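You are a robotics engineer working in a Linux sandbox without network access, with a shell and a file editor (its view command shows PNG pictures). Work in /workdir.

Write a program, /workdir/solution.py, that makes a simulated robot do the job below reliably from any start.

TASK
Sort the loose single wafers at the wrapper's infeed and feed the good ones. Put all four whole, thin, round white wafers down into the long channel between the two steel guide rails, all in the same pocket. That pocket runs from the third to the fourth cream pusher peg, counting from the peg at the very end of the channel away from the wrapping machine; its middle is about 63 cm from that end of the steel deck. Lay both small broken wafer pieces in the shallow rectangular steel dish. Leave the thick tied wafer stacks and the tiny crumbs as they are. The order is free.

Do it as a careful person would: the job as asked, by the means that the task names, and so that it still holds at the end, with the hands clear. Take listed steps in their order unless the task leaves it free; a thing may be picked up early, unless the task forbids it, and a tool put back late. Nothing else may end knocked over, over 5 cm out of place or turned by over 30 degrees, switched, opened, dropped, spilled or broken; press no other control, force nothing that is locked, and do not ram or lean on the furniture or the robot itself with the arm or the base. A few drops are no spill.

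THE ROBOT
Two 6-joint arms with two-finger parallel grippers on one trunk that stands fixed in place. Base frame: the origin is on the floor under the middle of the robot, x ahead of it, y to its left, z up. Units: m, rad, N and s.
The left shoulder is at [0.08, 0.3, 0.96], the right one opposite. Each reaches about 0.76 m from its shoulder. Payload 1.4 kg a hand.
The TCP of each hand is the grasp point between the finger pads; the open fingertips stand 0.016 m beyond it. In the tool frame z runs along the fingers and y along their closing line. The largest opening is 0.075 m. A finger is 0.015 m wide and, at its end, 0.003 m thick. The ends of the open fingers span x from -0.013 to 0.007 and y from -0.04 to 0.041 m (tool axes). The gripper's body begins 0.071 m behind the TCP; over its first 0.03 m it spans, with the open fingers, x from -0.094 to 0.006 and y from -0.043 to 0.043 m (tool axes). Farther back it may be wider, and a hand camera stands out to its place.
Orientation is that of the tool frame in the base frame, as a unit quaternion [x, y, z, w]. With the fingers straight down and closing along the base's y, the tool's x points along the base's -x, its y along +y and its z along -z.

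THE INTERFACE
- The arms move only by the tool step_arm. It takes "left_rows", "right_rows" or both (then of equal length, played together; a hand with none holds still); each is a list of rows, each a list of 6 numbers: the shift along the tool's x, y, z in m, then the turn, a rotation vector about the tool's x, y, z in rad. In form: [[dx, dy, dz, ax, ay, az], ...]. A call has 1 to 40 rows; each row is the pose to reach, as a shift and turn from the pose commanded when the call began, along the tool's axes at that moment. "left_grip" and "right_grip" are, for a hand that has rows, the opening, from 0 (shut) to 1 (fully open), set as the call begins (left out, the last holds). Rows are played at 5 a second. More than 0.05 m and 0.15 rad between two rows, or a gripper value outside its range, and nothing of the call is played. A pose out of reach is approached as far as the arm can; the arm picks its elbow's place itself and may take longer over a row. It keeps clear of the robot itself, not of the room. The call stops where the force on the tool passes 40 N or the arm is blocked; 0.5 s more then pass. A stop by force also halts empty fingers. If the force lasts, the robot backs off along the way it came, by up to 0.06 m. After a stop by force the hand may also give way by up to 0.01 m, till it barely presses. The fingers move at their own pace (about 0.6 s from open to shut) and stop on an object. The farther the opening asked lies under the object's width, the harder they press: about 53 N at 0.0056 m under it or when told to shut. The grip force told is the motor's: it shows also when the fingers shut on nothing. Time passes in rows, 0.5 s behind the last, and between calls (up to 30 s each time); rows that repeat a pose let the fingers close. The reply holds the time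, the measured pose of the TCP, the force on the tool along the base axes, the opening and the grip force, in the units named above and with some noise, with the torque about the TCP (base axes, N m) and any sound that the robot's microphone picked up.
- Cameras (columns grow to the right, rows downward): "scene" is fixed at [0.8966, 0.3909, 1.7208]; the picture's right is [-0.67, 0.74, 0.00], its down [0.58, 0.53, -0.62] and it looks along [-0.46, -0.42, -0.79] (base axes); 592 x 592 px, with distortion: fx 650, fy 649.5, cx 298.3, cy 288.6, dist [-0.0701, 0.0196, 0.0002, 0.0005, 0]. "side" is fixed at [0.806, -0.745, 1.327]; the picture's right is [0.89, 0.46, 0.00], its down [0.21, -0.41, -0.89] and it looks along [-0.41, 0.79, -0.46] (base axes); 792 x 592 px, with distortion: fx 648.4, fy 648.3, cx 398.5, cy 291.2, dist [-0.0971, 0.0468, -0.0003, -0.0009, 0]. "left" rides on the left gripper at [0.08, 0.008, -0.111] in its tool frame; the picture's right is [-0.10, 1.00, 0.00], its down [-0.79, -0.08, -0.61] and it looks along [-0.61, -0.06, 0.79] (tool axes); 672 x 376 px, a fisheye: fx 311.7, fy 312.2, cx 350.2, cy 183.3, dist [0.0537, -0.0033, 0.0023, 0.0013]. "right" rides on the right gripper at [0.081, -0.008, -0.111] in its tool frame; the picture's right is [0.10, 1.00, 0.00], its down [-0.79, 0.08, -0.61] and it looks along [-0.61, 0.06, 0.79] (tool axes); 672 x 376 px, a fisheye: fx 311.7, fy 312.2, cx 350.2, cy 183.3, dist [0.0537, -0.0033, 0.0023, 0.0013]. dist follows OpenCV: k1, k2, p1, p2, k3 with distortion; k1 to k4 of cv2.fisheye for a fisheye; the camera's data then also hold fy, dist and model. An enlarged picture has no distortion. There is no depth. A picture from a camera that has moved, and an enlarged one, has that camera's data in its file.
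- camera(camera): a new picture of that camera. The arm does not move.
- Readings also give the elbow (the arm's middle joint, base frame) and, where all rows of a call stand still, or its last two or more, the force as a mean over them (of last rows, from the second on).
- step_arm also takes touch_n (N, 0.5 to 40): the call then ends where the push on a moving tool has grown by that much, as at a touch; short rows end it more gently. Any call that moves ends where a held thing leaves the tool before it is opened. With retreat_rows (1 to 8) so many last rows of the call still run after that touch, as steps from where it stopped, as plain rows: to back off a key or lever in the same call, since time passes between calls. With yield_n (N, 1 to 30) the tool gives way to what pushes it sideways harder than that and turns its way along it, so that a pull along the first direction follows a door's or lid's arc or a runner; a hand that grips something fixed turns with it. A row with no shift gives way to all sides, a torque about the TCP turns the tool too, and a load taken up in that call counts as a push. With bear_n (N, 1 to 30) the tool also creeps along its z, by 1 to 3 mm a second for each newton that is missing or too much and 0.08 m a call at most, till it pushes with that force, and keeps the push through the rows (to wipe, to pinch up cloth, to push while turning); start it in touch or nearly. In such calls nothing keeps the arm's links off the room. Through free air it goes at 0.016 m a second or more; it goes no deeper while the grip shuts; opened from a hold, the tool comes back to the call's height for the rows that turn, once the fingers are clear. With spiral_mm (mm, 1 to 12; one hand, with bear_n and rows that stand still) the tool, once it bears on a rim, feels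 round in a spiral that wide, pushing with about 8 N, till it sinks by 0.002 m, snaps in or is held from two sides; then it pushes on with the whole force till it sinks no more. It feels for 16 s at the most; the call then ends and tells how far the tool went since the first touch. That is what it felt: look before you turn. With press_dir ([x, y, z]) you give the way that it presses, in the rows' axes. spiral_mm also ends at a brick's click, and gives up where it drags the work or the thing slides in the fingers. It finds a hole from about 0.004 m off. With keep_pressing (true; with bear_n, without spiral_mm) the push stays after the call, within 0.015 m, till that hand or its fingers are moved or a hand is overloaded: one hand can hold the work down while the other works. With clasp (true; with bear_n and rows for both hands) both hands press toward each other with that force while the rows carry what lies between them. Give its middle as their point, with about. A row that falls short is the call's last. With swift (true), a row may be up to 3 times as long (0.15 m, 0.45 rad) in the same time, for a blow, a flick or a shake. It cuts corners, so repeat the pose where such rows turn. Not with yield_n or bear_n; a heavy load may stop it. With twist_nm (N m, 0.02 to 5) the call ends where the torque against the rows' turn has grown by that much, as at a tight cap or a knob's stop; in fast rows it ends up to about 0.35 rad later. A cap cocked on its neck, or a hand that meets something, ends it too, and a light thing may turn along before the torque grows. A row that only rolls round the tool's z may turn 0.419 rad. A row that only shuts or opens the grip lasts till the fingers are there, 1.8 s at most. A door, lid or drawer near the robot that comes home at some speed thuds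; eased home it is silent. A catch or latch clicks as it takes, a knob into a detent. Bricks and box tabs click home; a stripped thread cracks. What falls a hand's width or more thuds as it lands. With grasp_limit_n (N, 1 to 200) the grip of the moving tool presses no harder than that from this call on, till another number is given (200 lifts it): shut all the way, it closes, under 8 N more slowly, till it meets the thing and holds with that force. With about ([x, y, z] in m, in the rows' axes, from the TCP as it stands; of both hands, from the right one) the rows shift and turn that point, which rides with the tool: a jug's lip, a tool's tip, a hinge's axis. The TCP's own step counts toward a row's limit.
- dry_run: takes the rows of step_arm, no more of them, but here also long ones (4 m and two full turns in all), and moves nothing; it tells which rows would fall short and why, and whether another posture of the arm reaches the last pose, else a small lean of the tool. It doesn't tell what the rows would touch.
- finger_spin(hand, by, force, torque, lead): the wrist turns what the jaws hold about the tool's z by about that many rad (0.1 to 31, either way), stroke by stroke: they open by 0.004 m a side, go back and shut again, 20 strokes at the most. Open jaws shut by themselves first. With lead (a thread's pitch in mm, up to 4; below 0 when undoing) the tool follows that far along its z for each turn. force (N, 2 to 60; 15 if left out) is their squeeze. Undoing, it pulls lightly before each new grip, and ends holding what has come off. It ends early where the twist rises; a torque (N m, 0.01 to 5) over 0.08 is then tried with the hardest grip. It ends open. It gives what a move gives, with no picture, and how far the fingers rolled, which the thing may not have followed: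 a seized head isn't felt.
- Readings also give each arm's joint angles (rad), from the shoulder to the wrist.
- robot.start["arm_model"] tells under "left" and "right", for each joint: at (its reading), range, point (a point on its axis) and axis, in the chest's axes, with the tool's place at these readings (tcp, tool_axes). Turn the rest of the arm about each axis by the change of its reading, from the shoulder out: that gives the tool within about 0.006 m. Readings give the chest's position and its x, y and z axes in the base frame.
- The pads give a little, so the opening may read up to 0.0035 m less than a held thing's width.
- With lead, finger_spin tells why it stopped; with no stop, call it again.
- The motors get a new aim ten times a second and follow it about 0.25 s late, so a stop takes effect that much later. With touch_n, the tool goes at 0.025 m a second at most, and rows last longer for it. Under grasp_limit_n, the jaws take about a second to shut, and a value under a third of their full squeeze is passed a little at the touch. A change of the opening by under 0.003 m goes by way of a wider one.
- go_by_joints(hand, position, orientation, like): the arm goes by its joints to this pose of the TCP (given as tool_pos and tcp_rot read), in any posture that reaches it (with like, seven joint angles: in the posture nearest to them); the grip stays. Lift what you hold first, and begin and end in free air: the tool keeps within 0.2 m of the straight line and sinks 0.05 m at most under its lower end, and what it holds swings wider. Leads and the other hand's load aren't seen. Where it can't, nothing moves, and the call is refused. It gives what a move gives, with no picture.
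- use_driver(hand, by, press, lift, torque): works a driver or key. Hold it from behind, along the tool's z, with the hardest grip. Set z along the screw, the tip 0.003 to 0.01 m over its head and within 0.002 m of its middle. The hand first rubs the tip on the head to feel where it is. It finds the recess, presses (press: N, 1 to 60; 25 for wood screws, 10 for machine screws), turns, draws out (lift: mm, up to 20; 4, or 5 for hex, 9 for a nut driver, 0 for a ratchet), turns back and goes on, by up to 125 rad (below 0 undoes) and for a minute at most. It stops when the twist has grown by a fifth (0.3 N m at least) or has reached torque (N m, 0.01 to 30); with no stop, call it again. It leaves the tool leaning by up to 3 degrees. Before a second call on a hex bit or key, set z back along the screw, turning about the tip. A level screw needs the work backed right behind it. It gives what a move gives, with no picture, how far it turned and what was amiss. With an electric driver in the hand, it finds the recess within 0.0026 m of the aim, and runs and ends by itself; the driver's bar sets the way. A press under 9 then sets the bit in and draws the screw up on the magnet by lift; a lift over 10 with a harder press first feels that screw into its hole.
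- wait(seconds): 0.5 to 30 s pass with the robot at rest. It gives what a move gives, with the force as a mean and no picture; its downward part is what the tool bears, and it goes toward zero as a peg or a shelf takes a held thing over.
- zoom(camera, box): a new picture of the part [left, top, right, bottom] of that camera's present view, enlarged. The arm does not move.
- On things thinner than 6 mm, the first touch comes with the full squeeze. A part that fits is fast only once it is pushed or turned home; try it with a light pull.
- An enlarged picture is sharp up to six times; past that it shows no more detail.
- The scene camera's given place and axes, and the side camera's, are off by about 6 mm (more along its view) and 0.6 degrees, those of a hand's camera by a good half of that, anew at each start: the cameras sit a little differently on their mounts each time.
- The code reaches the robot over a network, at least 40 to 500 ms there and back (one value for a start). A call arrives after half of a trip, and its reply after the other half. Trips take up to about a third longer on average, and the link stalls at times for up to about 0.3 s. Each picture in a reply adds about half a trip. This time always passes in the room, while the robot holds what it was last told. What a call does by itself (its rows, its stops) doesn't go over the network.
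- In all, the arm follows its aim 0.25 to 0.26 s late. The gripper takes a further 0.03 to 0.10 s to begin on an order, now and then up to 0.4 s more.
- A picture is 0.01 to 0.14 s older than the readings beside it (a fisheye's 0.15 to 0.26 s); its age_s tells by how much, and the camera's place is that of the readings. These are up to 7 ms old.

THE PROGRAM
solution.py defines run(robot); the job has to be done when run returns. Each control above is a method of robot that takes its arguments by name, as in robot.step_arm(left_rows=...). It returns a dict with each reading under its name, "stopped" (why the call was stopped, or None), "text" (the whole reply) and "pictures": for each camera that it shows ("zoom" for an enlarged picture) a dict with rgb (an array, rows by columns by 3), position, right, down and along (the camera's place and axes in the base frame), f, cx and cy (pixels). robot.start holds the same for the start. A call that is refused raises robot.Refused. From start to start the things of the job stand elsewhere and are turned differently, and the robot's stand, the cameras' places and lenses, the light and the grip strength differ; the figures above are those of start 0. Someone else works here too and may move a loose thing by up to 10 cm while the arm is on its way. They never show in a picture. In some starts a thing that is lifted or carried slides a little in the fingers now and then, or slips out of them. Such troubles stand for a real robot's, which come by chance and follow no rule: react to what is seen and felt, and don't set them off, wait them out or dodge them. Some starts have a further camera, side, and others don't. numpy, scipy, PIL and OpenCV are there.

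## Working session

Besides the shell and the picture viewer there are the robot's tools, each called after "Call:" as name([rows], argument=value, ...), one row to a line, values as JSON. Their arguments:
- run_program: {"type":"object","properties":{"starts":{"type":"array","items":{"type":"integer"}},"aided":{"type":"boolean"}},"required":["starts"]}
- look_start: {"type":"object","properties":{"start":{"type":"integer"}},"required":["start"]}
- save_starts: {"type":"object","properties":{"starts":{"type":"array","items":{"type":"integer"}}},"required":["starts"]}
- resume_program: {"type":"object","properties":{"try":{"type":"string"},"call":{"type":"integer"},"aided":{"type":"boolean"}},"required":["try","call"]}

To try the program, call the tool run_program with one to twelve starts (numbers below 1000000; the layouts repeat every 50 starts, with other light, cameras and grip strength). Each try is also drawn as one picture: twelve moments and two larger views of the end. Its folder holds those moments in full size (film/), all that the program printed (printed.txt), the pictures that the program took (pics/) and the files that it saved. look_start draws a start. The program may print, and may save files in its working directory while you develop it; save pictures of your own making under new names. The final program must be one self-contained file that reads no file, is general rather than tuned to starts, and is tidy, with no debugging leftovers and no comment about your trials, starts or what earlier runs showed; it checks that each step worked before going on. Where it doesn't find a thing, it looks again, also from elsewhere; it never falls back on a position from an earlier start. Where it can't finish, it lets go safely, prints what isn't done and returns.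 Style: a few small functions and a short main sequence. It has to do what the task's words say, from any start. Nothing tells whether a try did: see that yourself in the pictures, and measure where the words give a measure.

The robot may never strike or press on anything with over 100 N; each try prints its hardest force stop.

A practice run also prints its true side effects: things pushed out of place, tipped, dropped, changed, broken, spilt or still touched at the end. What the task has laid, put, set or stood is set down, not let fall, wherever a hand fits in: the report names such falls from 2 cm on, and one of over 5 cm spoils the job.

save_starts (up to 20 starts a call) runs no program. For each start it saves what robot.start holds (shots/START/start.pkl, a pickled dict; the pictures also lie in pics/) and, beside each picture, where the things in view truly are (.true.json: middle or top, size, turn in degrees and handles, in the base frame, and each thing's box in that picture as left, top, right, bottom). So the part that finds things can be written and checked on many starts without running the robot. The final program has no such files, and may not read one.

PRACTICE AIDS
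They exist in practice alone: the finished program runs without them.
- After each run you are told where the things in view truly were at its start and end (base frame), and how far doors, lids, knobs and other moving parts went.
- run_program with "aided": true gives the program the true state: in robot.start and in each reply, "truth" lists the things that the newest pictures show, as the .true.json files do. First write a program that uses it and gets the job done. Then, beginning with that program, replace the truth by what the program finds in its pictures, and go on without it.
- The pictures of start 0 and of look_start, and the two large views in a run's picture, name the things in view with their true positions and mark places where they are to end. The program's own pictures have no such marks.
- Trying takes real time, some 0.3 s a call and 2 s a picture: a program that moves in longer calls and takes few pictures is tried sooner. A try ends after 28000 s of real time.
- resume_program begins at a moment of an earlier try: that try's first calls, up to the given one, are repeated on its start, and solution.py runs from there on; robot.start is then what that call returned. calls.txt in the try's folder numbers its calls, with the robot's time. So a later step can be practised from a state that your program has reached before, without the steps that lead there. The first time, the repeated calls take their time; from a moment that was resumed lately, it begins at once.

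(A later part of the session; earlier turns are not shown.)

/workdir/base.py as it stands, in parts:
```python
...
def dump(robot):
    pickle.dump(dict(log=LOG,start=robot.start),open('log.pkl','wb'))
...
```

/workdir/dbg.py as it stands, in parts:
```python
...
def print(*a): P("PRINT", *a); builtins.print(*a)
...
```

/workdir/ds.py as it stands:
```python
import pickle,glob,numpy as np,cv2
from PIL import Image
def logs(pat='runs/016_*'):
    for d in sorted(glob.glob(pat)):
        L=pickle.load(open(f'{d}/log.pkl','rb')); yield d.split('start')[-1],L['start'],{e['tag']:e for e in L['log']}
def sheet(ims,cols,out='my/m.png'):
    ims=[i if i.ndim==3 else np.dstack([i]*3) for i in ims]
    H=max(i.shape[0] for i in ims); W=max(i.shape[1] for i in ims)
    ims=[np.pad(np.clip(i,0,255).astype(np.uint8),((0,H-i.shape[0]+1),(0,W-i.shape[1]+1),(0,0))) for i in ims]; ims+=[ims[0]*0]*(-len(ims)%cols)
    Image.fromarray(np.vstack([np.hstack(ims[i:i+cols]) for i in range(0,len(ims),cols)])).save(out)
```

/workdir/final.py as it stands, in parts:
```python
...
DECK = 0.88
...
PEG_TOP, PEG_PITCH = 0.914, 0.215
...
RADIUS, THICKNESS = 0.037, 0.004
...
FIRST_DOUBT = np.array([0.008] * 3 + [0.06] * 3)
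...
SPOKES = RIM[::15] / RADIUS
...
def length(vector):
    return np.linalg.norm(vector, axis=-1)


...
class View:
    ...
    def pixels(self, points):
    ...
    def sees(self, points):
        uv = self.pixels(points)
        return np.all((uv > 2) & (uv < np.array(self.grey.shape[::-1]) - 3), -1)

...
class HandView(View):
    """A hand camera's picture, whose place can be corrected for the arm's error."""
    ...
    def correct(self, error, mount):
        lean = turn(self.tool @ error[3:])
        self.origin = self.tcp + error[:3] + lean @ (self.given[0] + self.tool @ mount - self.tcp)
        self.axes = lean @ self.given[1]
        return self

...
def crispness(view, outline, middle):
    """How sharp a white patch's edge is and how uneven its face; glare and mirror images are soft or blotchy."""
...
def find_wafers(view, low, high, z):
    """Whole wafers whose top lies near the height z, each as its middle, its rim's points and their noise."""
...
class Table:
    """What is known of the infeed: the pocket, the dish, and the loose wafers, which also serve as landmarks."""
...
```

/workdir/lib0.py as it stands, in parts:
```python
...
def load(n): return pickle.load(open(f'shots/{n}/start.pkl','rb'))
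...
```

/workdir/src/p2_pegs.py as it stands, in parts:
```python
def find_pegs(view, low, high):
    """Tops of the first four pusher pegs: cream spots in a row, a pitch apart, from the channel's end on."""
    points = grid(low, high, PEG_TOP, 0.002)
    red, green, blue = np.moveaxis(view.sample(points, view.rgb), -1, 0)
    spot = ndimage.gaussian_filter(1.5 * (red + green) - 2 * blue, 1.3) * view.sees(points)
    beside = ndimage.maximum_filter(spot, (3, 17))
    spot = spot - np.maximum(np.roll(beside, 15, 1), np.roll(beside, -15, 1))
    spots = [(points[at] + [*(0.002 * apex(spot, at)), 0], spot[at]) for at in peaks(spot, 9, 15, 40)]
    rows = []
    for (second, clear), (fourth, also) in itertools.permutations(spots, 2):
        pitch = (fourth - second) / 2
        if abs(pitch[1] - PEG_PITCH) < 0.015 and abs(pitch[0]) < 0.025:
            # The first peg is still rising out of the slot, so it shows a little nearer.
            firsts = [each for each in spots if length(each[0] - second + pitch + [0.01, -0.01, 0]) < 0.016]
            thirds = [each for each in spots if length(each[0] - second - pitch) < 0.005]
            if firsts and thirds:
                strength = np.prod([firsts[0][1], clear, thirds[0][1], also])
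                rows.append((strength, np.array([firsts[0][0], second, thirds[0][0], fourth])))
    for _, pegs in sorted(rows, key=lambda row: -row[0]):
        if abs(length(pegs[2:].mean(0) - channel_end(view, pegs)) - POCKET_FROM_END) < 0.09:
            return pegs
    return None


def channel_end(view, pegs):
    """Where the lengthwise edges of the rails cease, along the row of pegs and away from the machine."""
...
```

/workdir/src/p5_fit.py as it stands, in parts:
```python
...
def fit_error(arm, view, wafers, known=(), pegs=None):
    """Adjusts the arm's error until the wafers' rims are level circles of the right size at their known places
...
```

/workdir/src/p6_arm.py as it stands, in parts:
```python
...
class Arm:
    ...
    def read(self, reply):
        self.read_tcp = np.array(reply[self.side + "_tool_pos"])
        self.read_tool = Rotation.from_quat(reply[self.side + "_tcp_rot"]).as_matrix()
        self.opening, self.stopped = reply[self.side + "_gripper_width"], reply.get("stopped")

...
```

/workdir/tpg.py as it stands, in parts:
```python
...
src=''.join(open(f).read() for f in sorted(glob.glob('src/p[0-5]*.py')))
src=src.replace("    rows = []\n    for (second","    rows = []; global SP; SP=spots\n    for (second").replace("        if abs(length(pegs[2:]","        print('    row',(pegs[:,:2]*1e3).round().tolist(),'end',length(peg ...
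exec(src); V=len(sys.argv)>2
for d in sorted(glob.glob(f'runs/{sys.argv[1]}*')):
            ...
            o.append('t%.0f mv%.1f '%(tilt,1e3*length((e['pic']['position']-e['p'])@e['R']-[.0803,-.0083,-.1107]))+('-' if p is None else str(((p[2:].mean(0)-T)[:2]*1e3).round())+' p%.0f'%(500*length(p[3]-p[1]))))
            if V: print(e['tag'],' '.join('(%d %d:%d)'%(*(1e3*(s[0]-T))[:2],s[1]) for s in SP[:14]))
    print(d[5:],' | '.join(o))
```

View /workdir/my/m.png

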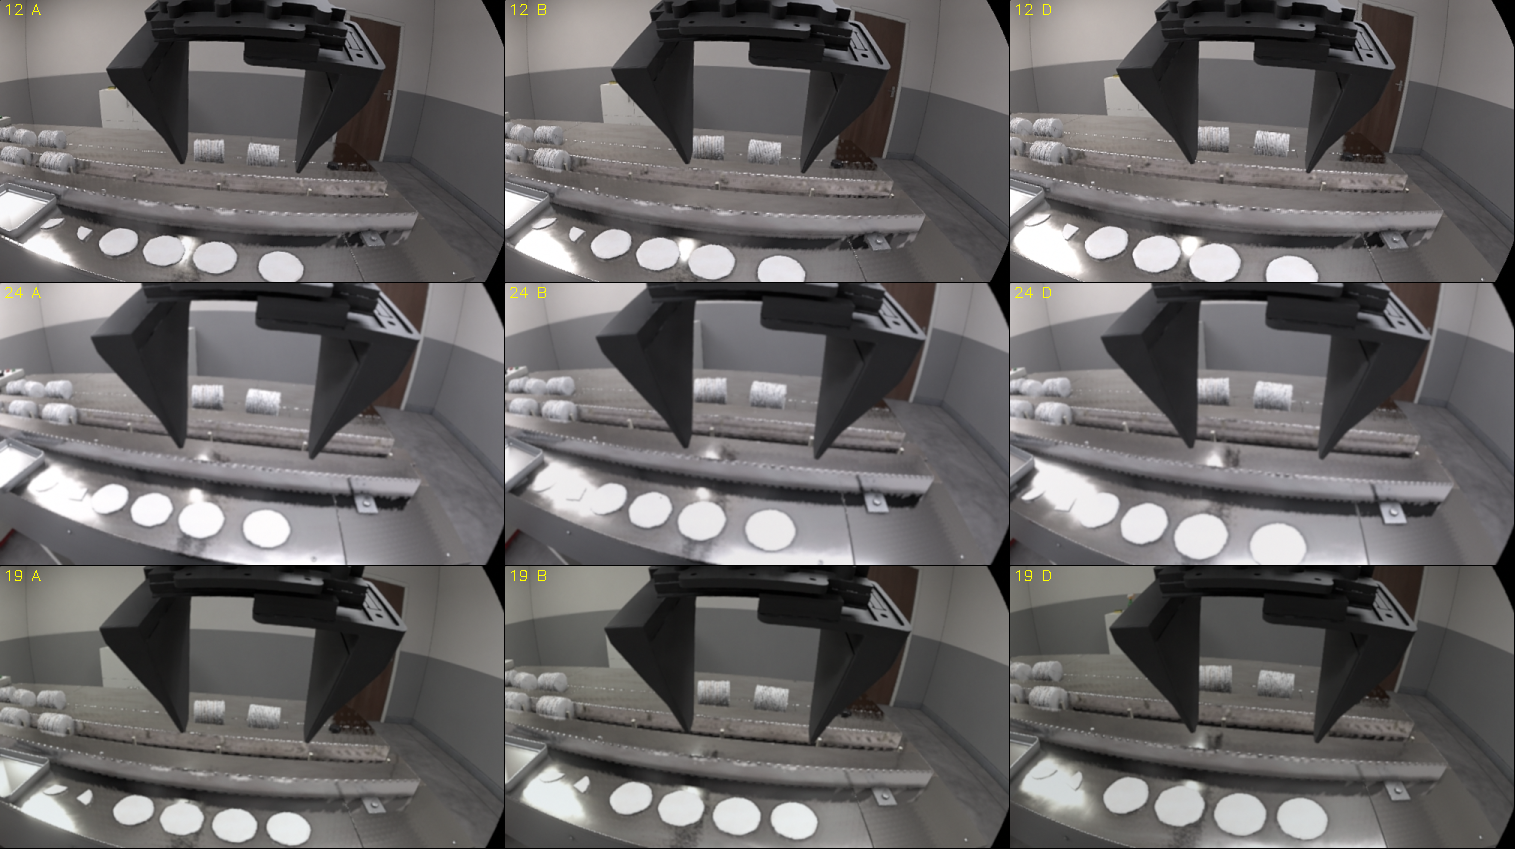

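```bash
cd /workdir && cat > tA.py <<'E'
from ds import *
import sys,types
def note(*a): pass
exec(''.join(open(f).read() for f in sorted(glob.glob('src/p*.py'))))
for d in sorted(glob.glob('runs/032*')):
    L=pickle.load(open(d+'/log.pkl','rb')); E={e['tag']:e for e in L['log']}
    T=np.array([t['top'] for t in L['start']['truth'] if t['name']=='tail feed pocket'][0])
    W=np.array([t['centre'] for t in L['start']['truth'] if t['name']=='single sago wafer'])
    print(d,T)
    for tag in ['near','A','B','C','D','near2']:
        e=E[tag]; arm=types.SimpleNamespace(error=np.zeros(6),prior=np.zeros(6),doubt=FIRST_DOUBT,mount=e['mount'])
        v=HandView(e['pic'],e['p'],e['R']).correct(arm.error,arm.mount); tb=Table(0.39)
        for _ in range(3):
            w=find_wafers(v,tb.low,tb.high,DECK+THICKNESS); m,_=fit_error(arm,v,w)
        if len(m)<1: print(tag,'no wafers'); continue
        row=np.median(m,0)[0]; p=find_pegs(v,(row+.08,-.9),(row+.32,.3))
        s='%5s n%d err %s %s'%(tag,len(m),(arm.error[:3]*1e3).round(),np.degrees(arm.error[3:]).round(1))
        if p is not None:
            s+=' raw %s p%.0f'%(((p[2:].mean(0)-T)[:2]*1e3).round(),500*length(p[3]-p[1]))
            m,p=fit_error(arm,v,w,pegs=(v,p)); pk=p.mean(0)+[0,PEG_PITCH/2,0]
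            dw=np.mean([min((x-W),key=length) for x in m],0)
            s+=' fit %s waf %s err %s %s'%(((pk-T)[:2]*1e3).round(),(dw[:2]*1e3).round(),(arm.error[:3]*1e3).round(),np.degrees(arm.error[3:]).round(1))
        print(s)
E
python3 tA.py
```

```text
runs/032_start10 [0.75  0.027 0.88 ]
 near n4 err [0. 0. 5.] [ 2.5 -0.6 -0.9]
    A n5 err [0. 0. 5.] [ 2.7 -0.4 -1.4] raw [ 19. -10.] p218 fit [ 1. -2.] waf [-7. 25.] err [0. 0. 6.] [ 1.8  0.3 -3.3]
    B n4 err [0. 0. 6.] [ 2.6 -0.2 -1.3] raw [ 19. -10.] p218 fit [ 4. -5.] waf [ 2. -2.] err [0. 0. 9.] [ 2.2  0.4 -3. ]
    C n4 err [0. 0. 6.] [ 2.9 -0.7 -2.1] raw [18. -7.] p218 fit [ 2. -2.] waf [-7. 33.] err [0. 0. 6.] [ 1.9  0.2 -2.9]
    D n4 err [0. 0. 4.] [ 2.5 -0.3 -1.2]
near2 n5 err [0. 0. 4.] [ 2.7 -0.7 -1. ]
runs/032_start11 [0.75  0.027 0.88 ]
 near n5 err [0. 0. 0.] [ 2.9  3.5 -1.1]
    A n4 err [ 0.  0. -2.] [ 2.2  4.1 -0.9]
    B n4 err [ 0.  0. -2.] [ 2.1  4.3 -0.8]
    C n5 err [ 0.  0. -4.] [ 2.   3.9 -1.3] raw [2. 9.] p217 fit [-1.  3.] waf [-14.  31.] err [ 0.  0. -5.] [ 2.1  4.4 -0.3]
    D n4 err [ 0.  0. -3.] [ 2.3  3.9 -0.9]
near2 n5 err [ 0.  0. -3.] [ 2.9  3.7 -1. ]
runs/032_start12 [ 0.75  -0.073  0.88 ]
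 near n4 err [ 0. -0. 12.] [-2.5 -6.1  0.9] raw [15.  3.] p218 fit [12. -7.] waf [10. -6.] err [ 0. -0. 13.] [-2.  -5.5  2.3]
    A n4 err [ 0. -0. 16.] [-2.2 -6.   1.4] raw [7. 2.] p218 fit [ 1. -6.] waf [-0. -6.] err [ 0. -0. 18.] [-1.7 -5.3  2.1]
    B n4 err [ 0. -0. 15.] [-1.9 -6.2  1.2] raw [5. 3.] p217 fit [ 2. -4.] waf [ 1. -4.] err [ 0. -0. 16.] [-1.5 -5.6  2.1]
    C n1 err [ 0. -0.  7.] [-4.2 -2.3  3.1]
    D n4 err [ 0. -0. 13.] [-1.7 -6.1  1.1] raw [7. 2.] p218 fit [ 1. -4.] waf [ 0. -4.] err [ 0. -0. 14.] [-1.3 -5.2  1.9]
near2 n4 err [ 0. -0. 10.] [-2.5 -6.   1.1] raw [6. 2.] p218 fit [ 2. -6.] waf [ 1. -7.] err [ 0. -0. 11.] [-2.3 -5.3  2.3]
runs/032_start17 [ 0.65  -0.073  0.88 ]
 near n4 err [ 0. -0. -1.] [ 2.4  3.2 -0.9]
    A n4 err [ 0. -0. -3.] [ 2.7  3.2 -1.3] raw [ 18. -30.] p217 fit [ 1. -3.] waf [-1. -1.] err [ 0. -0. -2.] [ 0.6  3.7 -5.6]
    B n4 err [ 0. -0. -2.] [ 2.3  2.8 -0.9] raw [ 21. -27.] p217 fit [ 1. -2.] waf [-1. -1.] err [ 0. -0. -1.] [ 0.5  3.6 -5.4]
    C n1 err [ 0. -0. -5.] [ 3.2  3.1 -2.4] raw [ 19. -26.] p217 fit [-2. -0.] waf [-2. -0.] err [ 0. -0. -4.] [ 0.4  3.7 -5.8]
    D n4 err [ 0. -0. -2.] [ 2.3  2.9 -0.9] raw [ 21. -24.] p218 fit [ 0. -2.] waf [-1. -1.] err [ 0. -0. -0.] [ 0.5  3.8 -5.4]
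near2 n4 err [ 0. -0. -2.] [ 2.6  3.3 -0.9]
runs/032_start19 [ 0.65  -0.073  0.88 ]
 near n4 err [ 0. -0.  4.] [-1.1 -4.1  0.4] raw [ 3. -6.] p216 fit [ 1. -8.] waf [-2. -8.] err [ 0. -0.  4.] [-1.1 -3.9  0.7]
    A n4 err [ 0. -0. 10.] [-0.6 -4.3  0.4] raw [ 5. -5.] p216 fit [ 3. -7.] waf [ 1. -6.] err [ 0. -0. 10.] [-0.5 -4.1  0.7]
    B n4 err [ 0. -0.  9.] [-0.2 -4.3  0.2] raw [ 3. -4.] p216 fit [ 1. -8.] waf [ 0. -7.] err [ 0. -0. 10.] [-0.  -3.8  0.8]
C no wafers
    D n4 err [ 0. -0.  8.] [-0.2 -4.4  0.2]
near2 n4 err [ 0. -0.  6.] [-1.  -4.1  0.3]
runs/032_start24 [ 0.65  -0.023  0.88 ]
 near n4 err [  0.   0. -14.] [ 3.6  5.9 -1.3]
    A n4 err [ 0. -0. -5.] [ 2.7  5.9 -1.1] raw [ 18. -19.] p216 fit [ 3. -1.] waf [1. 1.] err [ 0. -0. -4.] [ 1.4  6.3 -4. ]
    B n4 err [ 0. -0. -5.] [ 2.6  5.4 -0.9] raw [ 20. -19.] p216 fit [ 6. -1.] waf [2. 0.] err [ 0. -0. -5.] [ 1.2  5.8 -3.7]
    C n2 err [ 0.  0. -5.] [ 3.7  6.  -2.5] raw [ 13. -20.] p216 fit [ 2. -5.] waf [ 1. -2.] err [ 0.  0. -8.] [ 2.   6.3 -3.8]
    D n4 err [ 0.  0. -5.] [ 2.5  5.9 -0.8]
near2 n4 err [ 0. -0. -6.] [ 3.6  5.8 -1.2]
```

```bash
cd /workdir && cat > tB.py <<'E'
from ds import *
import sys,types
def note(*a): pass
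src=''.join(open(f).read() for f in sorted(glob.glob('src/p*.py')))
src=src.replace("    rows = []\n    for (second","    rows = []; global SP; SP=spots\n    for (second").replace("        if abs(length(pegs[2:]","        print('    row',(pegs[:,:2]*1e3).round().tolist(),'end',length(pegs[2:].mean(0) - channel_end(view, pegs)).round(3))\n        if abs(length(pegs[2:]")
exec(src); ims=[]
for a in sys.argv[1:]:
    d,tag=a.split(':'); d='runs/'+d
    L=pickle.load(open(d+'/log.pkl','rb')); E={e['tag']:e for e in L['log']}
    T=np.array([t['top'] for t in L['start']['truth'] if t['name']=='tail feed pocket'][0])
    e=E[tag]; arm=types.SimpleNamespace(error=np.zeros(6),prior=np.zeros(6),doubt=FIRST_DOUBT,mount=e['mount'])
    v=HandView(e['pic'],e['p'],e['R']).correct(arm.error,arm.mount); tb=Table(0.39)
    for _ in range(3):
        w=find_wafers(v,tb.low,tb.high,DECK+THICKNESS); m,_=fit_error(arm,v,w)
    row=np.median(m,0)[0]; p=find_pegs(v,(row+.08,-.9),(row+.32,.3))
    print(a,[(x[:2]*1e3).round().tolist()+[len(ww[1]),np.round(crispness(v,ww[1],ww[0]),2).tolist()] for x,ww in zip(m,w)]); print(' '.join('(%d %d:%d)'%(*(1e3*(s[0]-T))[:2],s[1]) for s in SP[:14]))
    im=cv2.resize(e['pic']['rgb'],None,fx=2,fy=2,interpolation=cv2.INTER_CUBIC)
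    for ww in w:
        for u in v.pixels(ww[1]): cv2.circle(im,tuple(int(2*x+.5) for x in u),1,(255,0,0),-1)
    for s in SP[:10]: cv2.circle(im,tuple(int(2*x+.5) for x in v.pixels(s[0])),9,(0,255,0),1)
    ims.append(im[::-1,::-1][350:])
sheet(ims,1)
E
python3 tB.py 032_start11:A 032_start10:A 032_start11:C
```

```text
032_start11:A [[553.0, -14.0, 48, [0.62, 0.01]], [533.0, -227.0, 48, [0.52, 0.0]], [552.0, 76.0, 45, [0.52, 0.01]], [553.0, -104.0, 41, [0.54, 0.01]]]
(-7 -528:115) (0 113:97) (4 -320:85) (-85 155:77) (-21 94:45) (60 -122:45) (-118 257:40) (-106 -147:31) (-93 -157:26) (14 64:25) (-107 144:24) (16 255:23) (-39 -567:21) (-106 -62:20)
    row [[732.0, -518.0], [756.0, -311.0], [765.0, -92.0], [773.0, 126.0]] end 0.576
032_start10:A [[549.0, -35.0, 48, [0.56, 0.01]], [566.0, -236.0, 48, [0.44, 0.01]], [545.0, -125.0, 41, [0.46, 0.01]], [553.0, 55.0, 40, [0.48, 0.01]], [525.0, 190.0, 29, [0.28, 0.0]]]
(-18 -545:84) (23 98:62) (5 -337:61) (-60 147:59) (15 -119:53) (1 271:41) (-3 75:38) (-111 261:28) (71 -148:22) (42 -543:18) (12 -523:18) (-122 224:18)
    row [[753.0, -502.0], [760.0, -290.0], [755.0, -71.0], [749.0, 144.0]] end 0.602
032_start11:C [[552.0, -12.0, 48, [0.59, 0.01]], [550.0, 78.0, 48, [0.55, 0.01]], [554.0, -102.0, 41, [0.56, 0.01]], [496.0, 217.0, 29, [0.29, 0.0]], [535.0, -226.0, 28, [0.55, 0.01]]]
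(10 -317:98) (2 -529:83) (5 -98:77) (-1 116:74) (-88 157:73) (-23 96:45) (32 -561:40) (-105 -146:33) (-116 262:30) (-92 -139:26) (-17 -111:25) (-112 143:20) (17 72:18) (45 -382:15)
```

View /workdir/my/m.png

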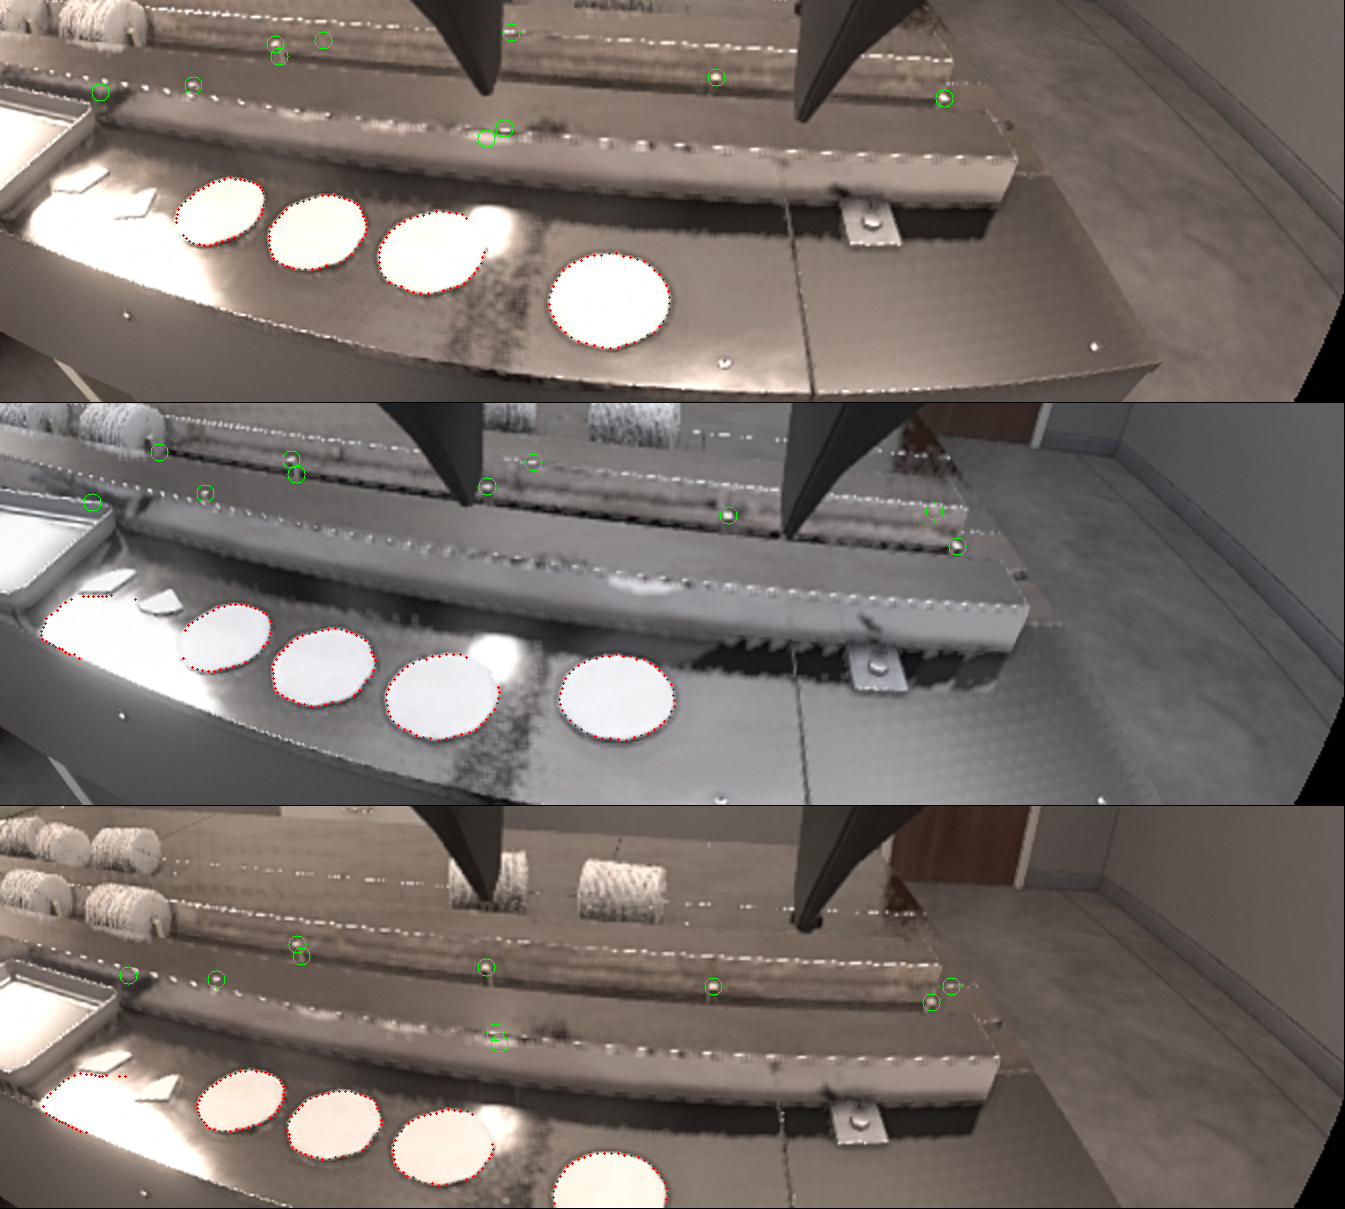

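```bash
cd /workdir && grep -n "PLAN\|CHANNEL\|POCKET\|TRUTH" runs/031_start12/out.txt | cut -c1-250; awk '/NOTE lift/{n++} n==3' runs/031_start12/out.txt | head -30 | cut -c1-200; grep -h "feel<feel_channel" runs/031_start12/out.txt | cut -c1-200; python3 trx.py 029 030 031
```

```text
1:TRUTH b[553.0 62.0 882.0] t0 b[558.0 149.0 882.0] t0 s[555.0 -22.0 882.0] t0 s[555.0 -112.0 882.0] t0 s[555.0 -202.0 882.0] t0 s[541.0 -312.0 882.0] t0 [('wafer dish', [0.555, 0.298, 0.883], 90.0), ('tail feed pocket', [0.75, -0.073, 0.88], 90.0)]
21:POCKET [755.0 -59.4 880.0] wafers [549.3 -115.0] [545.6 -27.1] [553.2 -204.0] [543.7 -314.3] err [0.0 -0.0 11.4] [-0.1 -6.4  0.1]
197:CHANNEL felt 759.8 seen 755.0
198:PLAN right [2.8 -14.4 51.6] [ 9. 71.]
NOTE lift s[7.3 4.7 8.4] t1 tip [547.7 -116.7 889.6] w72.4
253 r move<lay_wafer by[31 33 12] [593.5 -87.9 921.8] y9 t43 r-0.0 w72.4 F[3 0 2] s[-4.5 5.9 5.2] t2  
254 r move<lay_wafer by[-3 1 -17] [590.2 -87.4 906.0] y9 t41 r-0.1 w72.4 F[1 0 2] s[-4.2 6.4 4.0] t2  
255 r move<lay_wafer by[-8 -1 44] [589.4 -87.2 939.3] y9 t69 r0.3 w72.4 F[3 1 0] s[-11.4 4.2 14.7] t28  
256 r move<lay_wafer by[0 0 15] [590.5 -87.5 956.9] y9 t71 r0.2 w72.4 F[4 2 0] s[-12.5 4.5 16.1] t30  
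NOTE held s[-12.5 4.5 16.1] t30 tip [590.5 -87.5 956.9] w72.4
257 r move<lay_wafer by[162 0 -2] [750.4 -86.0 943.2] y9 t71 r-0.7 w72.4 F[16 6 1]   
258 r move<lay_wafer by[2 -2 11] [757.5 -86.0 976.5] y9 t76 r0.3 w72.4 F[8 3 2] s[-23.5 1.0 13.5] t34  
259 r move<lay_wafer by[-4 -1 -21] [750.6 -88.4 955.9] y9 t73 r-0.2 w72.4 F[-3 -1 -1] s[-23.6 0.4 13.1] t31  
NOTE over s[-23.0 -15.0 89.0] t31 tip [750.6 -88.4 955.9] w72.4
260 r move<lay_wafer by[3 1 -25] [752.0 -87.3 939.1] y9 t71 r-0.0 w72.4 F[4 2 3] s[-24.0 0.3 12.9] t30  
261 r move<lay_wafer by[1 0 -9] [755.5 -86.6 929.9] y9 t72 r0.3 w72.4 F[-3 0 1] s[-25.5 -0.4 13.1] t26  
262 r move<lay_wafer by[-3 -1 10] [756.5 -85.8 930.6] y9 t72 r0.1 w72.4 F[13 5 1] s[-27.5 -1.2 12.4] t25  
263 r move<lay_wafer by[-4 -1 9] [749.3 -88.9 930.0] y9 t70 r-0.1 w72.4 F[-2 -2 -2] s[-25.3 -0.1 12.0] t24  
264 r move<lay_wafer by[3 1 9] [749.2 -88.5 930.8] y9 t69 r-0.3 w72.4 F[15 6 1] s[-28.2 -1.5 10.2] t22  
265 r move<lay_wafer by[3 1 8] [750.7 -88.4 945.2] y9 t72 r0.0 w72.4 F[-8 -3 -2] s[-27.7 -1.6 10.8] t24  
266 r feel<lay_wafer by[0 0 0] [752.9 -87.4 934.3] y9 t73 r0.3 w72.4 F[-5 0 2] s[-22.9 0.4 13.7] t26  
NOTE down s[-20.0 -14.0 68.0] t26 tip [752.9 -87.4 934.3] w72.4
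267 r grip<withdraw by[0 0 0] [753.1 -87.4 935.1] y9 t73 r0.4 w74.8 F[-6 -1 -1] s[-1.1 0.4 -53.1] t0  
268 r move<withdraw by[0 0 20] [753.2 -86.7 941.2] y9 t72 r0.0 w74.8 F[8 2 0] s[-1.2 -0.3 -59.2] t0  
269 r move<withdraw by[0 -1 14] [752.8 -87.2 946.8] y9 t72 r-0.2 w74.8 F[2 -1 -2]   
270 r move<lay_wafer by[-163 0 9] [589.8 -92.0 969.6] y9 t73 r0.1 w74.8 F[-7 -4 -2]   
271 r move<lay_wafer by[0 5 -14] [587.5 -87.8 947.4] y9 t69 r-0.6 w74.8 F[-6 -5 -2]   
NOTE away s[2.0 -14.0 2.0] t0 tip [587.5 -87.8 947.4] w74.8
273 r move<hover by[-64 53 -13] [513.3 -38.1 919.9] y14 t25 r-0.7 w74.8 F[11 6 1] s[41.7 16.1 -37.9] t0  
274 LOOK r hover<pick_wafer err[-1.7 12.2 51.7] [ -4.9 -11.8   0. ] mount[6.9 -0.6 -4.5] seen [552.6 -207.8] [541.9 -27.5] (1.9s)
275 r move<pick by[4 -9 -65] [519.2 -28.7 920.7] y15 t44 r0.9 w74.8 F[-11 -7 1] s[35.8 6.7 -38.7] t0  
276 r move<pick by[1 -4 -24] [521.5 -28.2 921.0] y15 t42 r0.7 w74.8 F[-10 -5 9] s[33.5 6.2 -39.0] t0  
277 r move<pick by[-1 -5 -25] [521.3 -28.3 920.5] y15 t42 r1.0 w74.7 F[-10 -4 18] s[33.7 6.3 -38.5] t0  
278 r move<pick by[-1 -5 -24] [521.0 -28.7 919.3] y15 t43 r0.7 w74.7 F[-11 -6 26] s[34.0 6.7 -37.3] t0  
191 r feel<feel_channel by[0 0 0] [628.9 -86.2 901.2] y12 t55 r0.0 w0.0 F[-9 -1 -1]   
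192 r feel<feel_channel by[0 0 0] [641.5 -86.9 902.6] y12 t54 r-0.1 w0.0 F[-10 -2 0]   
193 r feel<feel_channel by[0 0 0] [641.5 -87.1 903.7] y12 t52 r-0.2 w0.0 F[-11 -4 2]   
029_start0   r 750 pitch  0.4 mz   0.6 t30>61 a [ 1. -2.] b-a [-2.  0.] c-b [-1. -1.] d [-1. -4.] xerr -0.1 sd 1.0
029_start1   r 650 pitch  2.1 mz  -4.5 t25>56 a [4. 0.] b-a [-0. -2.] c-b [-2. -1.] d [ 2. -3.] xerr 0.4 sd 0.7
029_start10  l 750 pitch  0.5 mz  -0.9 t34>64 a [ 5. -1.] b-a [-0.  0.] c-b [-1. -1.] d [ 3. -1.] xerr 0.5 sd 0.7
029_start2   r 650 pitch  2.8 mz  -1.5 t25>56 a [ 1. -2.] b-a [ 2. -4.] c-b [-1. -1.] d [ 2. -7.] xerr 0.2 sd 0.1
029_start3   r 650 pitch -1.3 mz   6.0 t25>55 a [-0. -1.] b-a [-3.  2.] c-b [-0.  0.] d [-4.  1.] xerr -1.1 sd 0.0
029_start7   r 650 pitch -0.3 mz  -1.8 t25>55 a [ 3. -1.] b-a [-3.  3.] c-b [-1. -0.] d [-1.  1.] xerr 1.4 sd 0.6
029_start8   r 650 pitch  1.7 mz  -2.1 t25>56 a [ 1. -3.] b-a [ 2. -4.] c-b [-2. -0.] d [ 2. -6.] xerr 0.1 sd 0.0
029_start9   r 750 pitch  3.2 mz  -9.0 t28>59 a [ 1. -4.] b-a [ 2. -4.] c-b [-2. -2.] d [ 1. -9.] xerr -0.6 sd 1.4
030_start1   r 650 pitch  2.1 mz  -5.1 t25>56 a [ 3. -0.] b-a [-0. -3.] c-b [-2. -1.] d [ 1. -4.] xerr -0.7 sd 0.4
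030_start10  l 750 pitch  0.7 mz  -0.3 t34>65 a [ 7. -1.] b-a [-1.  1.] c-b [-1. -1.] d [ 5. -2.] xerr 1.4 sd 0.8
030_start3   r 650 pitch -1.3 mz   6.0 t25>55 a [ 1. -1.] b-a [-4.  2.] c-b [-1. -1.] d [-3.  1.] xerr 0.2 sd 1.9
030_start9   r 750 pitch  2.9 mz  -9.0 t28>59 a [ 1. -3.] b-a [ 2. -4.] c-b [-2. -2.] d [ 0. -8.] xerr -1.4 sd 0.6
031_start11  l 750 pitch -0.1 mz  -1.2 t36>66 a [-5.  1.] b-a [-2. -0.] c-b [-2. -1.] d [-7.  1.] xerr -3.7 sd 0.6
031_start12  r 750 pitch -6.4 mz  -4.5 t41>71 a [-5.  4.] b-a [-8. 12.] c-b [-13.  -4.] d [-28.  11.] xerr -17.7 sd 2.2
031_start13  r 650 pitch -2.2 mz   4.8 t26>55 a [-2. -2.] b-a [-4.  4.] c-b [0. 0.] d [-5.  2.] xerr -0.6 sd 0.2
031_start14  r 650 pitch -0.7 mz  -2.4 t26>55 a [2. 1.] b-a [-3.  2.] c-b [-1. -1.] d [-2.  3.] xerr 0.6 sd 1.6
031_start15  r 750 pitch  1.1 mz  -0.6 t32>62 a [ 1. -3.] b-a [ 1. -1.] c-b [-0.  1.] d [ 1. -4.] xerr -0.1 sd 1.3
031_start16  r 650 pitch  0.8 mz  -1.8 t25>55 a [5. 2.] b-a [-2. -0.] c-b [-3. -1.] d [1. 0.] xerr -0.5 sd 0.4
031_start17  r 650 pitch  3.3 mz  -1.5 t25>56 a [ 3. -4.] b-a [ 2. -5.] c-b [-2. -1.] d [ 5. -8.] xerr -0.3 sd 0.4
031_start18  l 750 pitch  0.6 mz  -1.8 t34>65 a [ 6. -4.] b-a [ 3. -3.] c-b [-0. -1.] d [ 7. -8.] xerr 1.0 sd 1.9
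031_start19  r 650 pitch -4.0 mz   4.5 t26>55 a [-1. -1.] b-a [-5.  6.] c-b [-2. -0.] d [-8.  6.] xerr -0.8 sd 0.7
031_start24  r 650 pitch  5.9 mz  11.7 t25>57 a [ 5. -5.] b-a [ 4. -7.] c-b [-3. -2.] d [  8. -11.] xerr 0.4 sd 0.7
```

```bash
cd /workdir && python3 trx.py 023 024 025 026 027 028 2>&1 | grep " 750 "; python3 - <<'E'
import pickle,glob,numpy as np
for d in sorted(glob.glob('shots/*'),key=lambda s:int(s.split('/')[1])):
    s=pickle.load(open(d+'/start.pkl','rb')); p=s['pictures']['scene']
    print(d[6:],np.round(p['position'],2).tolist(),round(p['f']),'side' in s['pictures'],np.round(s['right_tool_pos'],2).tolist(),end=' | ')
E
```

```text
023_start4   r 750 pitch -1.2 mz   0.6 t33>63 a [3. 1.] b-a [-3.  3.] c-b [-1. -0.] d [-1.  3.] xerr 1.4 sd 1.6
023_start5   r 750 pitch  3.4 mz   2.4 t40>71 a [ 6. -8.] b-a [ 3. -3.] c-b [-3. -1.] d [  7. -10.] xerr 5.1 sd 1.1
023_start6   r 750 pitch  0.0 mz   2.1 t32>62 a [ 3. -1.] b-a [-2.  2.] c-b [-1. -1.] d [0. 1.] xerr 2.2 sd 1.5
0 [0.9, 0.39, 1.72] 650 True [0.4, -0.3, 0.88] | 1 [0.69, -0.58, 1.62] 616 True [0.31, -0.3, 0.88] | 2 [0.92, -0.27, 1.7] 616 True [0.31, -0.3, 0.88] | 3 [1.06, 0.31, 1.55] 563 True [0.31, -0.3, 0.88] | 4 [0.95, 0.41, 1.69] 656 True [0.4, -0.3, 0.88] | 5 [0.96, 0.59, 1.61] 685 True [0.4, -0.3, 0.89] | 6 [0.56, 0.61, 1.67] 511 True [0.4, -0.3, 0.88] | 7 [1.05, 0.56, 2.0] 744 True [0.31, -0.3, 0.88] | 8 [1.05, -0.4, 1.5] 645 True [0.31, -0.3, 0.88] | 9 [0.91, -0.6, 1.52] 634 True [0.4, -0.3, 0.88] | 10 [0.71, 0.83, 1.5] 610 True [0.4, -0.3, 0.88] | 11 [1.08, 0.54, 1.58] 624 True [0.4, -0.3, 0.88] | 12 [1.18, -0.33, 1.49] 617 True [0.4, -0.3, 0.89] | 13 [0.67, 0.61, 1.64] 551 True [0.31, -0.3, 0.88] | 14 [0.99, 0.5, 2.0] 744 True [0.31, -0.3, 0.88] | 15 [0.98, 0.32, 1.71] 593 True [0.4,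 -0.3, 0.89] | 16 [0.75, 0.76, 1.56] 622 True [0.31, -0.3, 0.88] | 17 [1.02, -0.43, 1.47] 692 True [0.31, -0.3, 0.88] | 18 [0.72, 0.73, 1.64] 559 True [0.4, -0.3, 0.88] | 19 [0.82, 0.66, 1.49] 680 True [0.3, -0.3, 0.88] | 20 [1.06, 0.21, 1.58] 557 True [0.31, -0.3, 0.88] | 21 [1.13, -0.07, 1.57] 584 True [0.31, -0.3, 0.88] | 22 [0.99, 0.49, 1.46] 632 True [0.31, -0.3, 0.88] | 23 [1.17, 0.46, 1.5] 585 True [0.4, -0.3, 0.88] | 24 [1.07, 0.46, 2.03] 744 True [0.31, -0.3, 0.88] | 25 [1.18, 0.7, 1.69] 744 True [0.31, -0.3, 0.88] | 26 [1.03, -0.08, 1.72] 559 True [0.39, -0.3, 0.88] | 27 [1.13, 0.18, 1.52] 550 True [0.31, -0.3, 0.88] | 28 [0.97, 0.36, 1.75] 609 True [0.4, -0.3, 0.88] | 29 [1.11, -0.59, 1.86] 744 True [0.31, -0.3, 0.88] | 50 [0.91, 0.59, 1.56] 643 True [0.4, -0.3, 0.88] | 51 [0.51, 0.78, 1.46] 574 True [0.31, -0.3, 0.88] | 52 [0.16, 0.43, 1.67] 500 True [0.31, -0.3, 0.88] | 53 [0.59, 0.69, 1.54] 559 True [0.31, -0.3, 0.88] | 54 [0.88, -0.52, 1.59] 662 True [0.4, -0.3, 0.88] | 55 [1.21, -0.02, 1.59] 591 True [0.4, -0.3, 0.88] | 56 [1.16, 0.43, 1.48] 587 True [0.4, -0.3, 0.88] | 57 [0.77, 0.75, 1.5] 620 True [0.31, -0.3, 0.88] | 58 [1.06, 0.49, 1.61] 541 True [0.31, -0.3, 0.88] | 59 [1.09, 0.53, 1.44] 615 True [0.4, -0.3, 0.88] | 60 [1.05, 0.89, 1.84] 744 True [0.4, -0.3, 0.88] | 61 [0.81, 0.62, 1.7] 561 True [0.4, -0.3, 0.88] | 62 [0.84, -0.48, 1.67] 608 True [0.4, -0.3, 0.89] | 63 [0.96, 0.16, 1.74] 511 True [0.31, -0.3, 0.88] | 64 [0.47, 0.56, 1.7] 518 True [0.31, -0.3, 0.88] | 65 [0.88, 0.47, 1.69] 613 True [0.4, -0.3, 0.88] | 66 [0.72, -0.54, 1.59] 674 True [0.31, -0.3, 0.88] | 67 [0.58, 0.67, 1.56] 554 True [0.31, -0.3, 0.88] | 68 [0.6, 0.85, 1.5] 568 True [0.4, -0.3, 0.88] | 69 [0.95, 0.33, 1.66] 572 True [0.3, -0.3, 0.89] | 70 [0.94, -0.53, 1.45] 716 True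 [0.31, -0.3, 0.88] | 71 [0.78, 0.93, 1.87] 744 True [0.31, -0.3, 0.88] | 72 [1.02, 0.41, 1.5] 600 True [0.31, -0.3, 0.88] | 73 [1.19, -0.2, 1.54] 589 True [0.4, -0.3, 0.88] | 74 [0.91, -0.34, 1.66] 695 True [0.31, -0.3, 0.89] | 75 [1.02, 0.5, 1.97] 744 True [0.31, -0.3, 0.88] | 76 [1.23, 0.05, 1.52] 551 True [0.39, -0.3, 0.88] | 77 [0.64, 0.61, 1.61] 563 True [0.31, -0.3, 0.88] | 78 [0.78, 0.74, 1.57] 590 True [0.4, -0.3, 0.89] | 79 [0.58, 0.49, 1.68] 552 True [0.31, -0.3, 0.88] | 100 [0.94, -0.57, 1.52] 645 True [0.4, -0.3, 0.88] | 101 [0.97, 0.17, 1.71] 540 True [0.31, -0.3, 0.88] | 102 [0.9, -0.63, 1.46] 717 True [0.31, -0.3, 0.88] | 103 [0.57, 0.66, 1.58] 546 True [0.31, -0.3, 0.88] | 104 [0.72, 0.79, 1.96] 744 True [0.4, -0.3, 0.88] | 105 [1.5, 0.55, 1.64] 744 True [0.4, -0.3, 0.88] | 106 [0.8, 0.59, 1.64] 578 True [0.4, -0.3, 0.88] | 107 [0.7, -0.65, 1.51] 612 True [0.31, -0.3, 0.88] | 108 [1.01, 0.31, 1.73] 517 True [0.31, -0.3, 0.88] | 109 [1.07, 0.33, 1.63] 585 True [0.4, -0.3, 0.88] | 
```

```bash
cd /workdir
cat > tW.py <<'E'
# true/false wafer statistics over logged looks
from ds import *
import sys,types
from multiprocessing import Pool
def note(*a): pass
exec(''.join(open(f).read() for f in sorted(glob.glob('src/p*.py'))))
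def one(d):
    L=pickle.load(open(d+'/log.pkl','rb')); out=[]
    T=[t['top'] for t in L['start']['truth'] if t['name']=='tail feed pocket']
    if not T: return out
    x=T[0][0]; last=[t['centre'] for t in L['start']['truth'] if t['name']=='single sago wafer']
    for e in L['log']:
        if 'R' not in e or e['cam'] not in('left','right') or not (e['where'].startswith('look') or d.startswith('runs/032')): continue
        W=[t['centre'] for t in e['truth'] or [] if t['name']=='single sago wafer']
        arm=types.SimpleNamespace(error=e['error'],prior=e['error'],doubt=FIRST_DOUBT,mount=e['mount'])
        v=HandView(e['pic'],e['p'],e['R']).correct(arm.error,arm.mount); low,high=(x-.295,-.6),(x-.111,.65)
        for _ in range(2):
            w=find_wafers(v,low,high,DECK+THICKNESS); m,_=fit_error(arm,v,w)
        for (mid,rim,noise),mm in zip(w,m):
            dist=min([length(mm-np.array(c)) for c in W] or [9]); vis=v.sees(mid+RADIUS*SPOKES).sum()
            out.append((d[5:],e['tag'],e['where'],dist,len(rim),vis,*crispness(v,rim,mid),np.percentile(noise,90),mm))
    return out
R=sum(Pool(8).map(one,sorted(sum([glob.glob(f'runs/{r}_*') for r in sys.argv[1:]],[]))),[])
pickle.dump(R,open('my/tW.pkl','wb'))
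t=[r for r in R if r[3]<.035]; f=[r for r in R if r[3]>=.035]
print(len(t),len(f)); print('true cover',np.percentile([r[4]/r[5] for r in t],[0,1,2,5,10,50]).round(2),'sharp',np.percentile([r[6] for r in t],[0,1,2,5,10,50]).round(2))
for r in f: print('F',r[0],r[1],r[2][5:],'d%.2f n%d/%d sh%.2f ro%.2f'%r[3:8],(r[9][:2]*1e3).round())
for r in t:
    if r[4]/r[5]<.72: print('T',r[0],r[1],r[2][5:],'d%.2f n%d/%d sh%.2f ro%.2f'%r[3:8],(r[9][:2]*1e3).round())
E
nproc; time OMP_NUM_THREADS=1 python3 tW.py 029 030 031 032 | cut -c1-120 | head -70
```

```text
2
1206 18
true cover [0.56 0.67 0.71 0.79 0.91 1.  ] sharp [-0.52 -0.25 -0.08  0.26  0.31  0.44]
F 029_start10 269 look d0.24 n30/48 sh0.12 ro0.02 [555. 319.]
F 029_start10 296 look d0.09 n28/48 sh-0.32 ro0.16 [511. 433.]
F 029_start10 333 look d0.31 n29/48 sh0.05 ro0.01 [557. 349.]
F 029_start3 95 look d0.30 n28/48 sh0.38 ro0.05 [473. 276.]
F 030_start10 288 look d0.34 n27/48 sh-0.15 ro0.11 [568. 338.]
F 031_start11 4 look d0.15 n27/48 sh0.04 ro0.00 [504. 213.]
F 031_start11 13 look d0.04 n48/48 sh0.22 ro0.01 [ 572. -217.]
F 031_start12 419 look d0.32 n27/48 sh-0.17 ro0.09 [510. 297.]
F 031_start12 484 look d0.04 n48/48 sh-0.09 ro0.02 [529.   5.]
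F 031_start15 229 look d0.48 n27/48 sh-0.09 ro0.44 [523. 318.]
F 031_start16 256 look d0.35 n29/48 sh-0.76 ro0.09 [522. 350.]
F 031_start18 229 look d0.43 n28/48 sh0.29 ro0.03 [578. 457.]
F 031_start19 214 look d0.33 n27/48 sh0.22 ro0.09 [419. 271.]
F 032_start10 A  d0.13 n29/48 sh0.29 ro0.00 [527. 187.]
F 032_start10 near2 look d0.12 n27/48 sh0.24 ro0.01 [523. 184.]
F 032_start11 near look d0.15 n27/48 sh-0.01 ro0.00 [506. 212.]
F 032_start11 C  d0.15 n29/48 sh0.30 ro0.00 [500. 217.]
F 032_start11 near2 look d0.15 n29/48 sh0.23 ro0.00 [499. 214.]
T 029_start1 66 look d0.00 n27/48 sh0.54 ro0.01 [ 458. -217.]
T 029_start10 223 look d0.01 n34/48 sh0.20 ro0.01 [547.  17.]
T 029_start10 269 look d0.02 n34/48 sh0.30 ro0.01 [548.  12.]
T 029_start2 68 look d0.01 n33/48 sh0.15 ro0.01 [ 469. -365.]
T 029_start3 15 look d0.00 n28/48 sh0.45 ro0.01 [ 455. -119.]
T 029_start3 31 look d0.00 n28/48 sh0.50 ro0.01 [ 454. -119.]
T 029_start3 193 look d0.01 n32/48 sh0.40 ro0.00 [ 449. -327.]
T 029_start3 233 look d0.01 n30/42 sh0.37 ro0.00 [ 447. -327.]
T 029_start8 219 look d0.01 n33/48 sh0.40 ro0.01 [462. -91.]
T 029_start9 157 look d0.01 n34/48 sh0.39 ro0.03 [ 604. -102.]
T 030_start1 46 look d0.00 n27/48 sh0.56 ro0.01 [ 458. -216.]
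T 030_start1 110 look d0.01 n33/48 sh0.51 ro0.01 [477. -24.]
T 030_start10 177 look d0.01 n33/48 sh0.49 ro0.01 [547.  19.]
T 030_start10 246 look d0.02 n34/48 sh-0.40 ro0.01 [543.  12.]
T 031_start11 197 look d0.02 n33/48 sh0.36 ro0.01 [537.  16.]
T 031_start12 34 look d0.01 n29/48 sh0.31 ro0.01 [ 544. -115.]
T 031_start12 95 look d0.01 n32/48 sh0.36 ro0.01 [ 543. -113.]
T 031_start12 116 look d0.01 n33/48 sh0.38 ro0.01 [ 548. -207.]
T 031_start12 297 look d0.02 n32/48 sh-0.02 ro0.72 [ 554. -178.]
T 031_start12 443 look d0.01 n34/48 sh0.44 ro0.02 [545. -13.]
T 031_start12 451 look d0.02 n34/48 sh0.08 ro0.02 [549.  -7.]
T 031_start14 15 look d0.01 n34/48 sh0.34 ro0.01 [ 449. -209.]
T 031_start17 42 look d0.01 n31/48 sh-0.12 ro0.01 [ 462. -146.]
T 031_start17 42 look d0.01 n32/48 sh-0.52 ro0.01 [466. -52.]
T 031_start24 20 look d0.02 n34/48 sh-0.03 ro0.00 [459.  -0.]
T 031_start24 31 look d0.01 n34/48 sh0.37 ro0.01 [447. -85.]
T 031_start24 31 look d0.01 n32/48 sh0.35 ro0.00 [450.   4.]
T 031_start24 112 look d0.00 n32/48 sh0.42 ro0.00 [ 439. -277.]
T 032_start10 D  d0.02 n33/48 sh0.41 ro0.01 [555.  58.]
T 032_start11 D  d0.00 n31/48 sh0.38 ro0.01 [555.  75.]
T 032_start24 B  d0.02 n34/48 sh0.30 ro0.01 [459.   3.]
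T 032_start24 D  d0.02 n33/48 sh0.08 ro0.01 [457.   7.]
real	1m50.050s
user	2m15.234s
sys	1m16.429s
```

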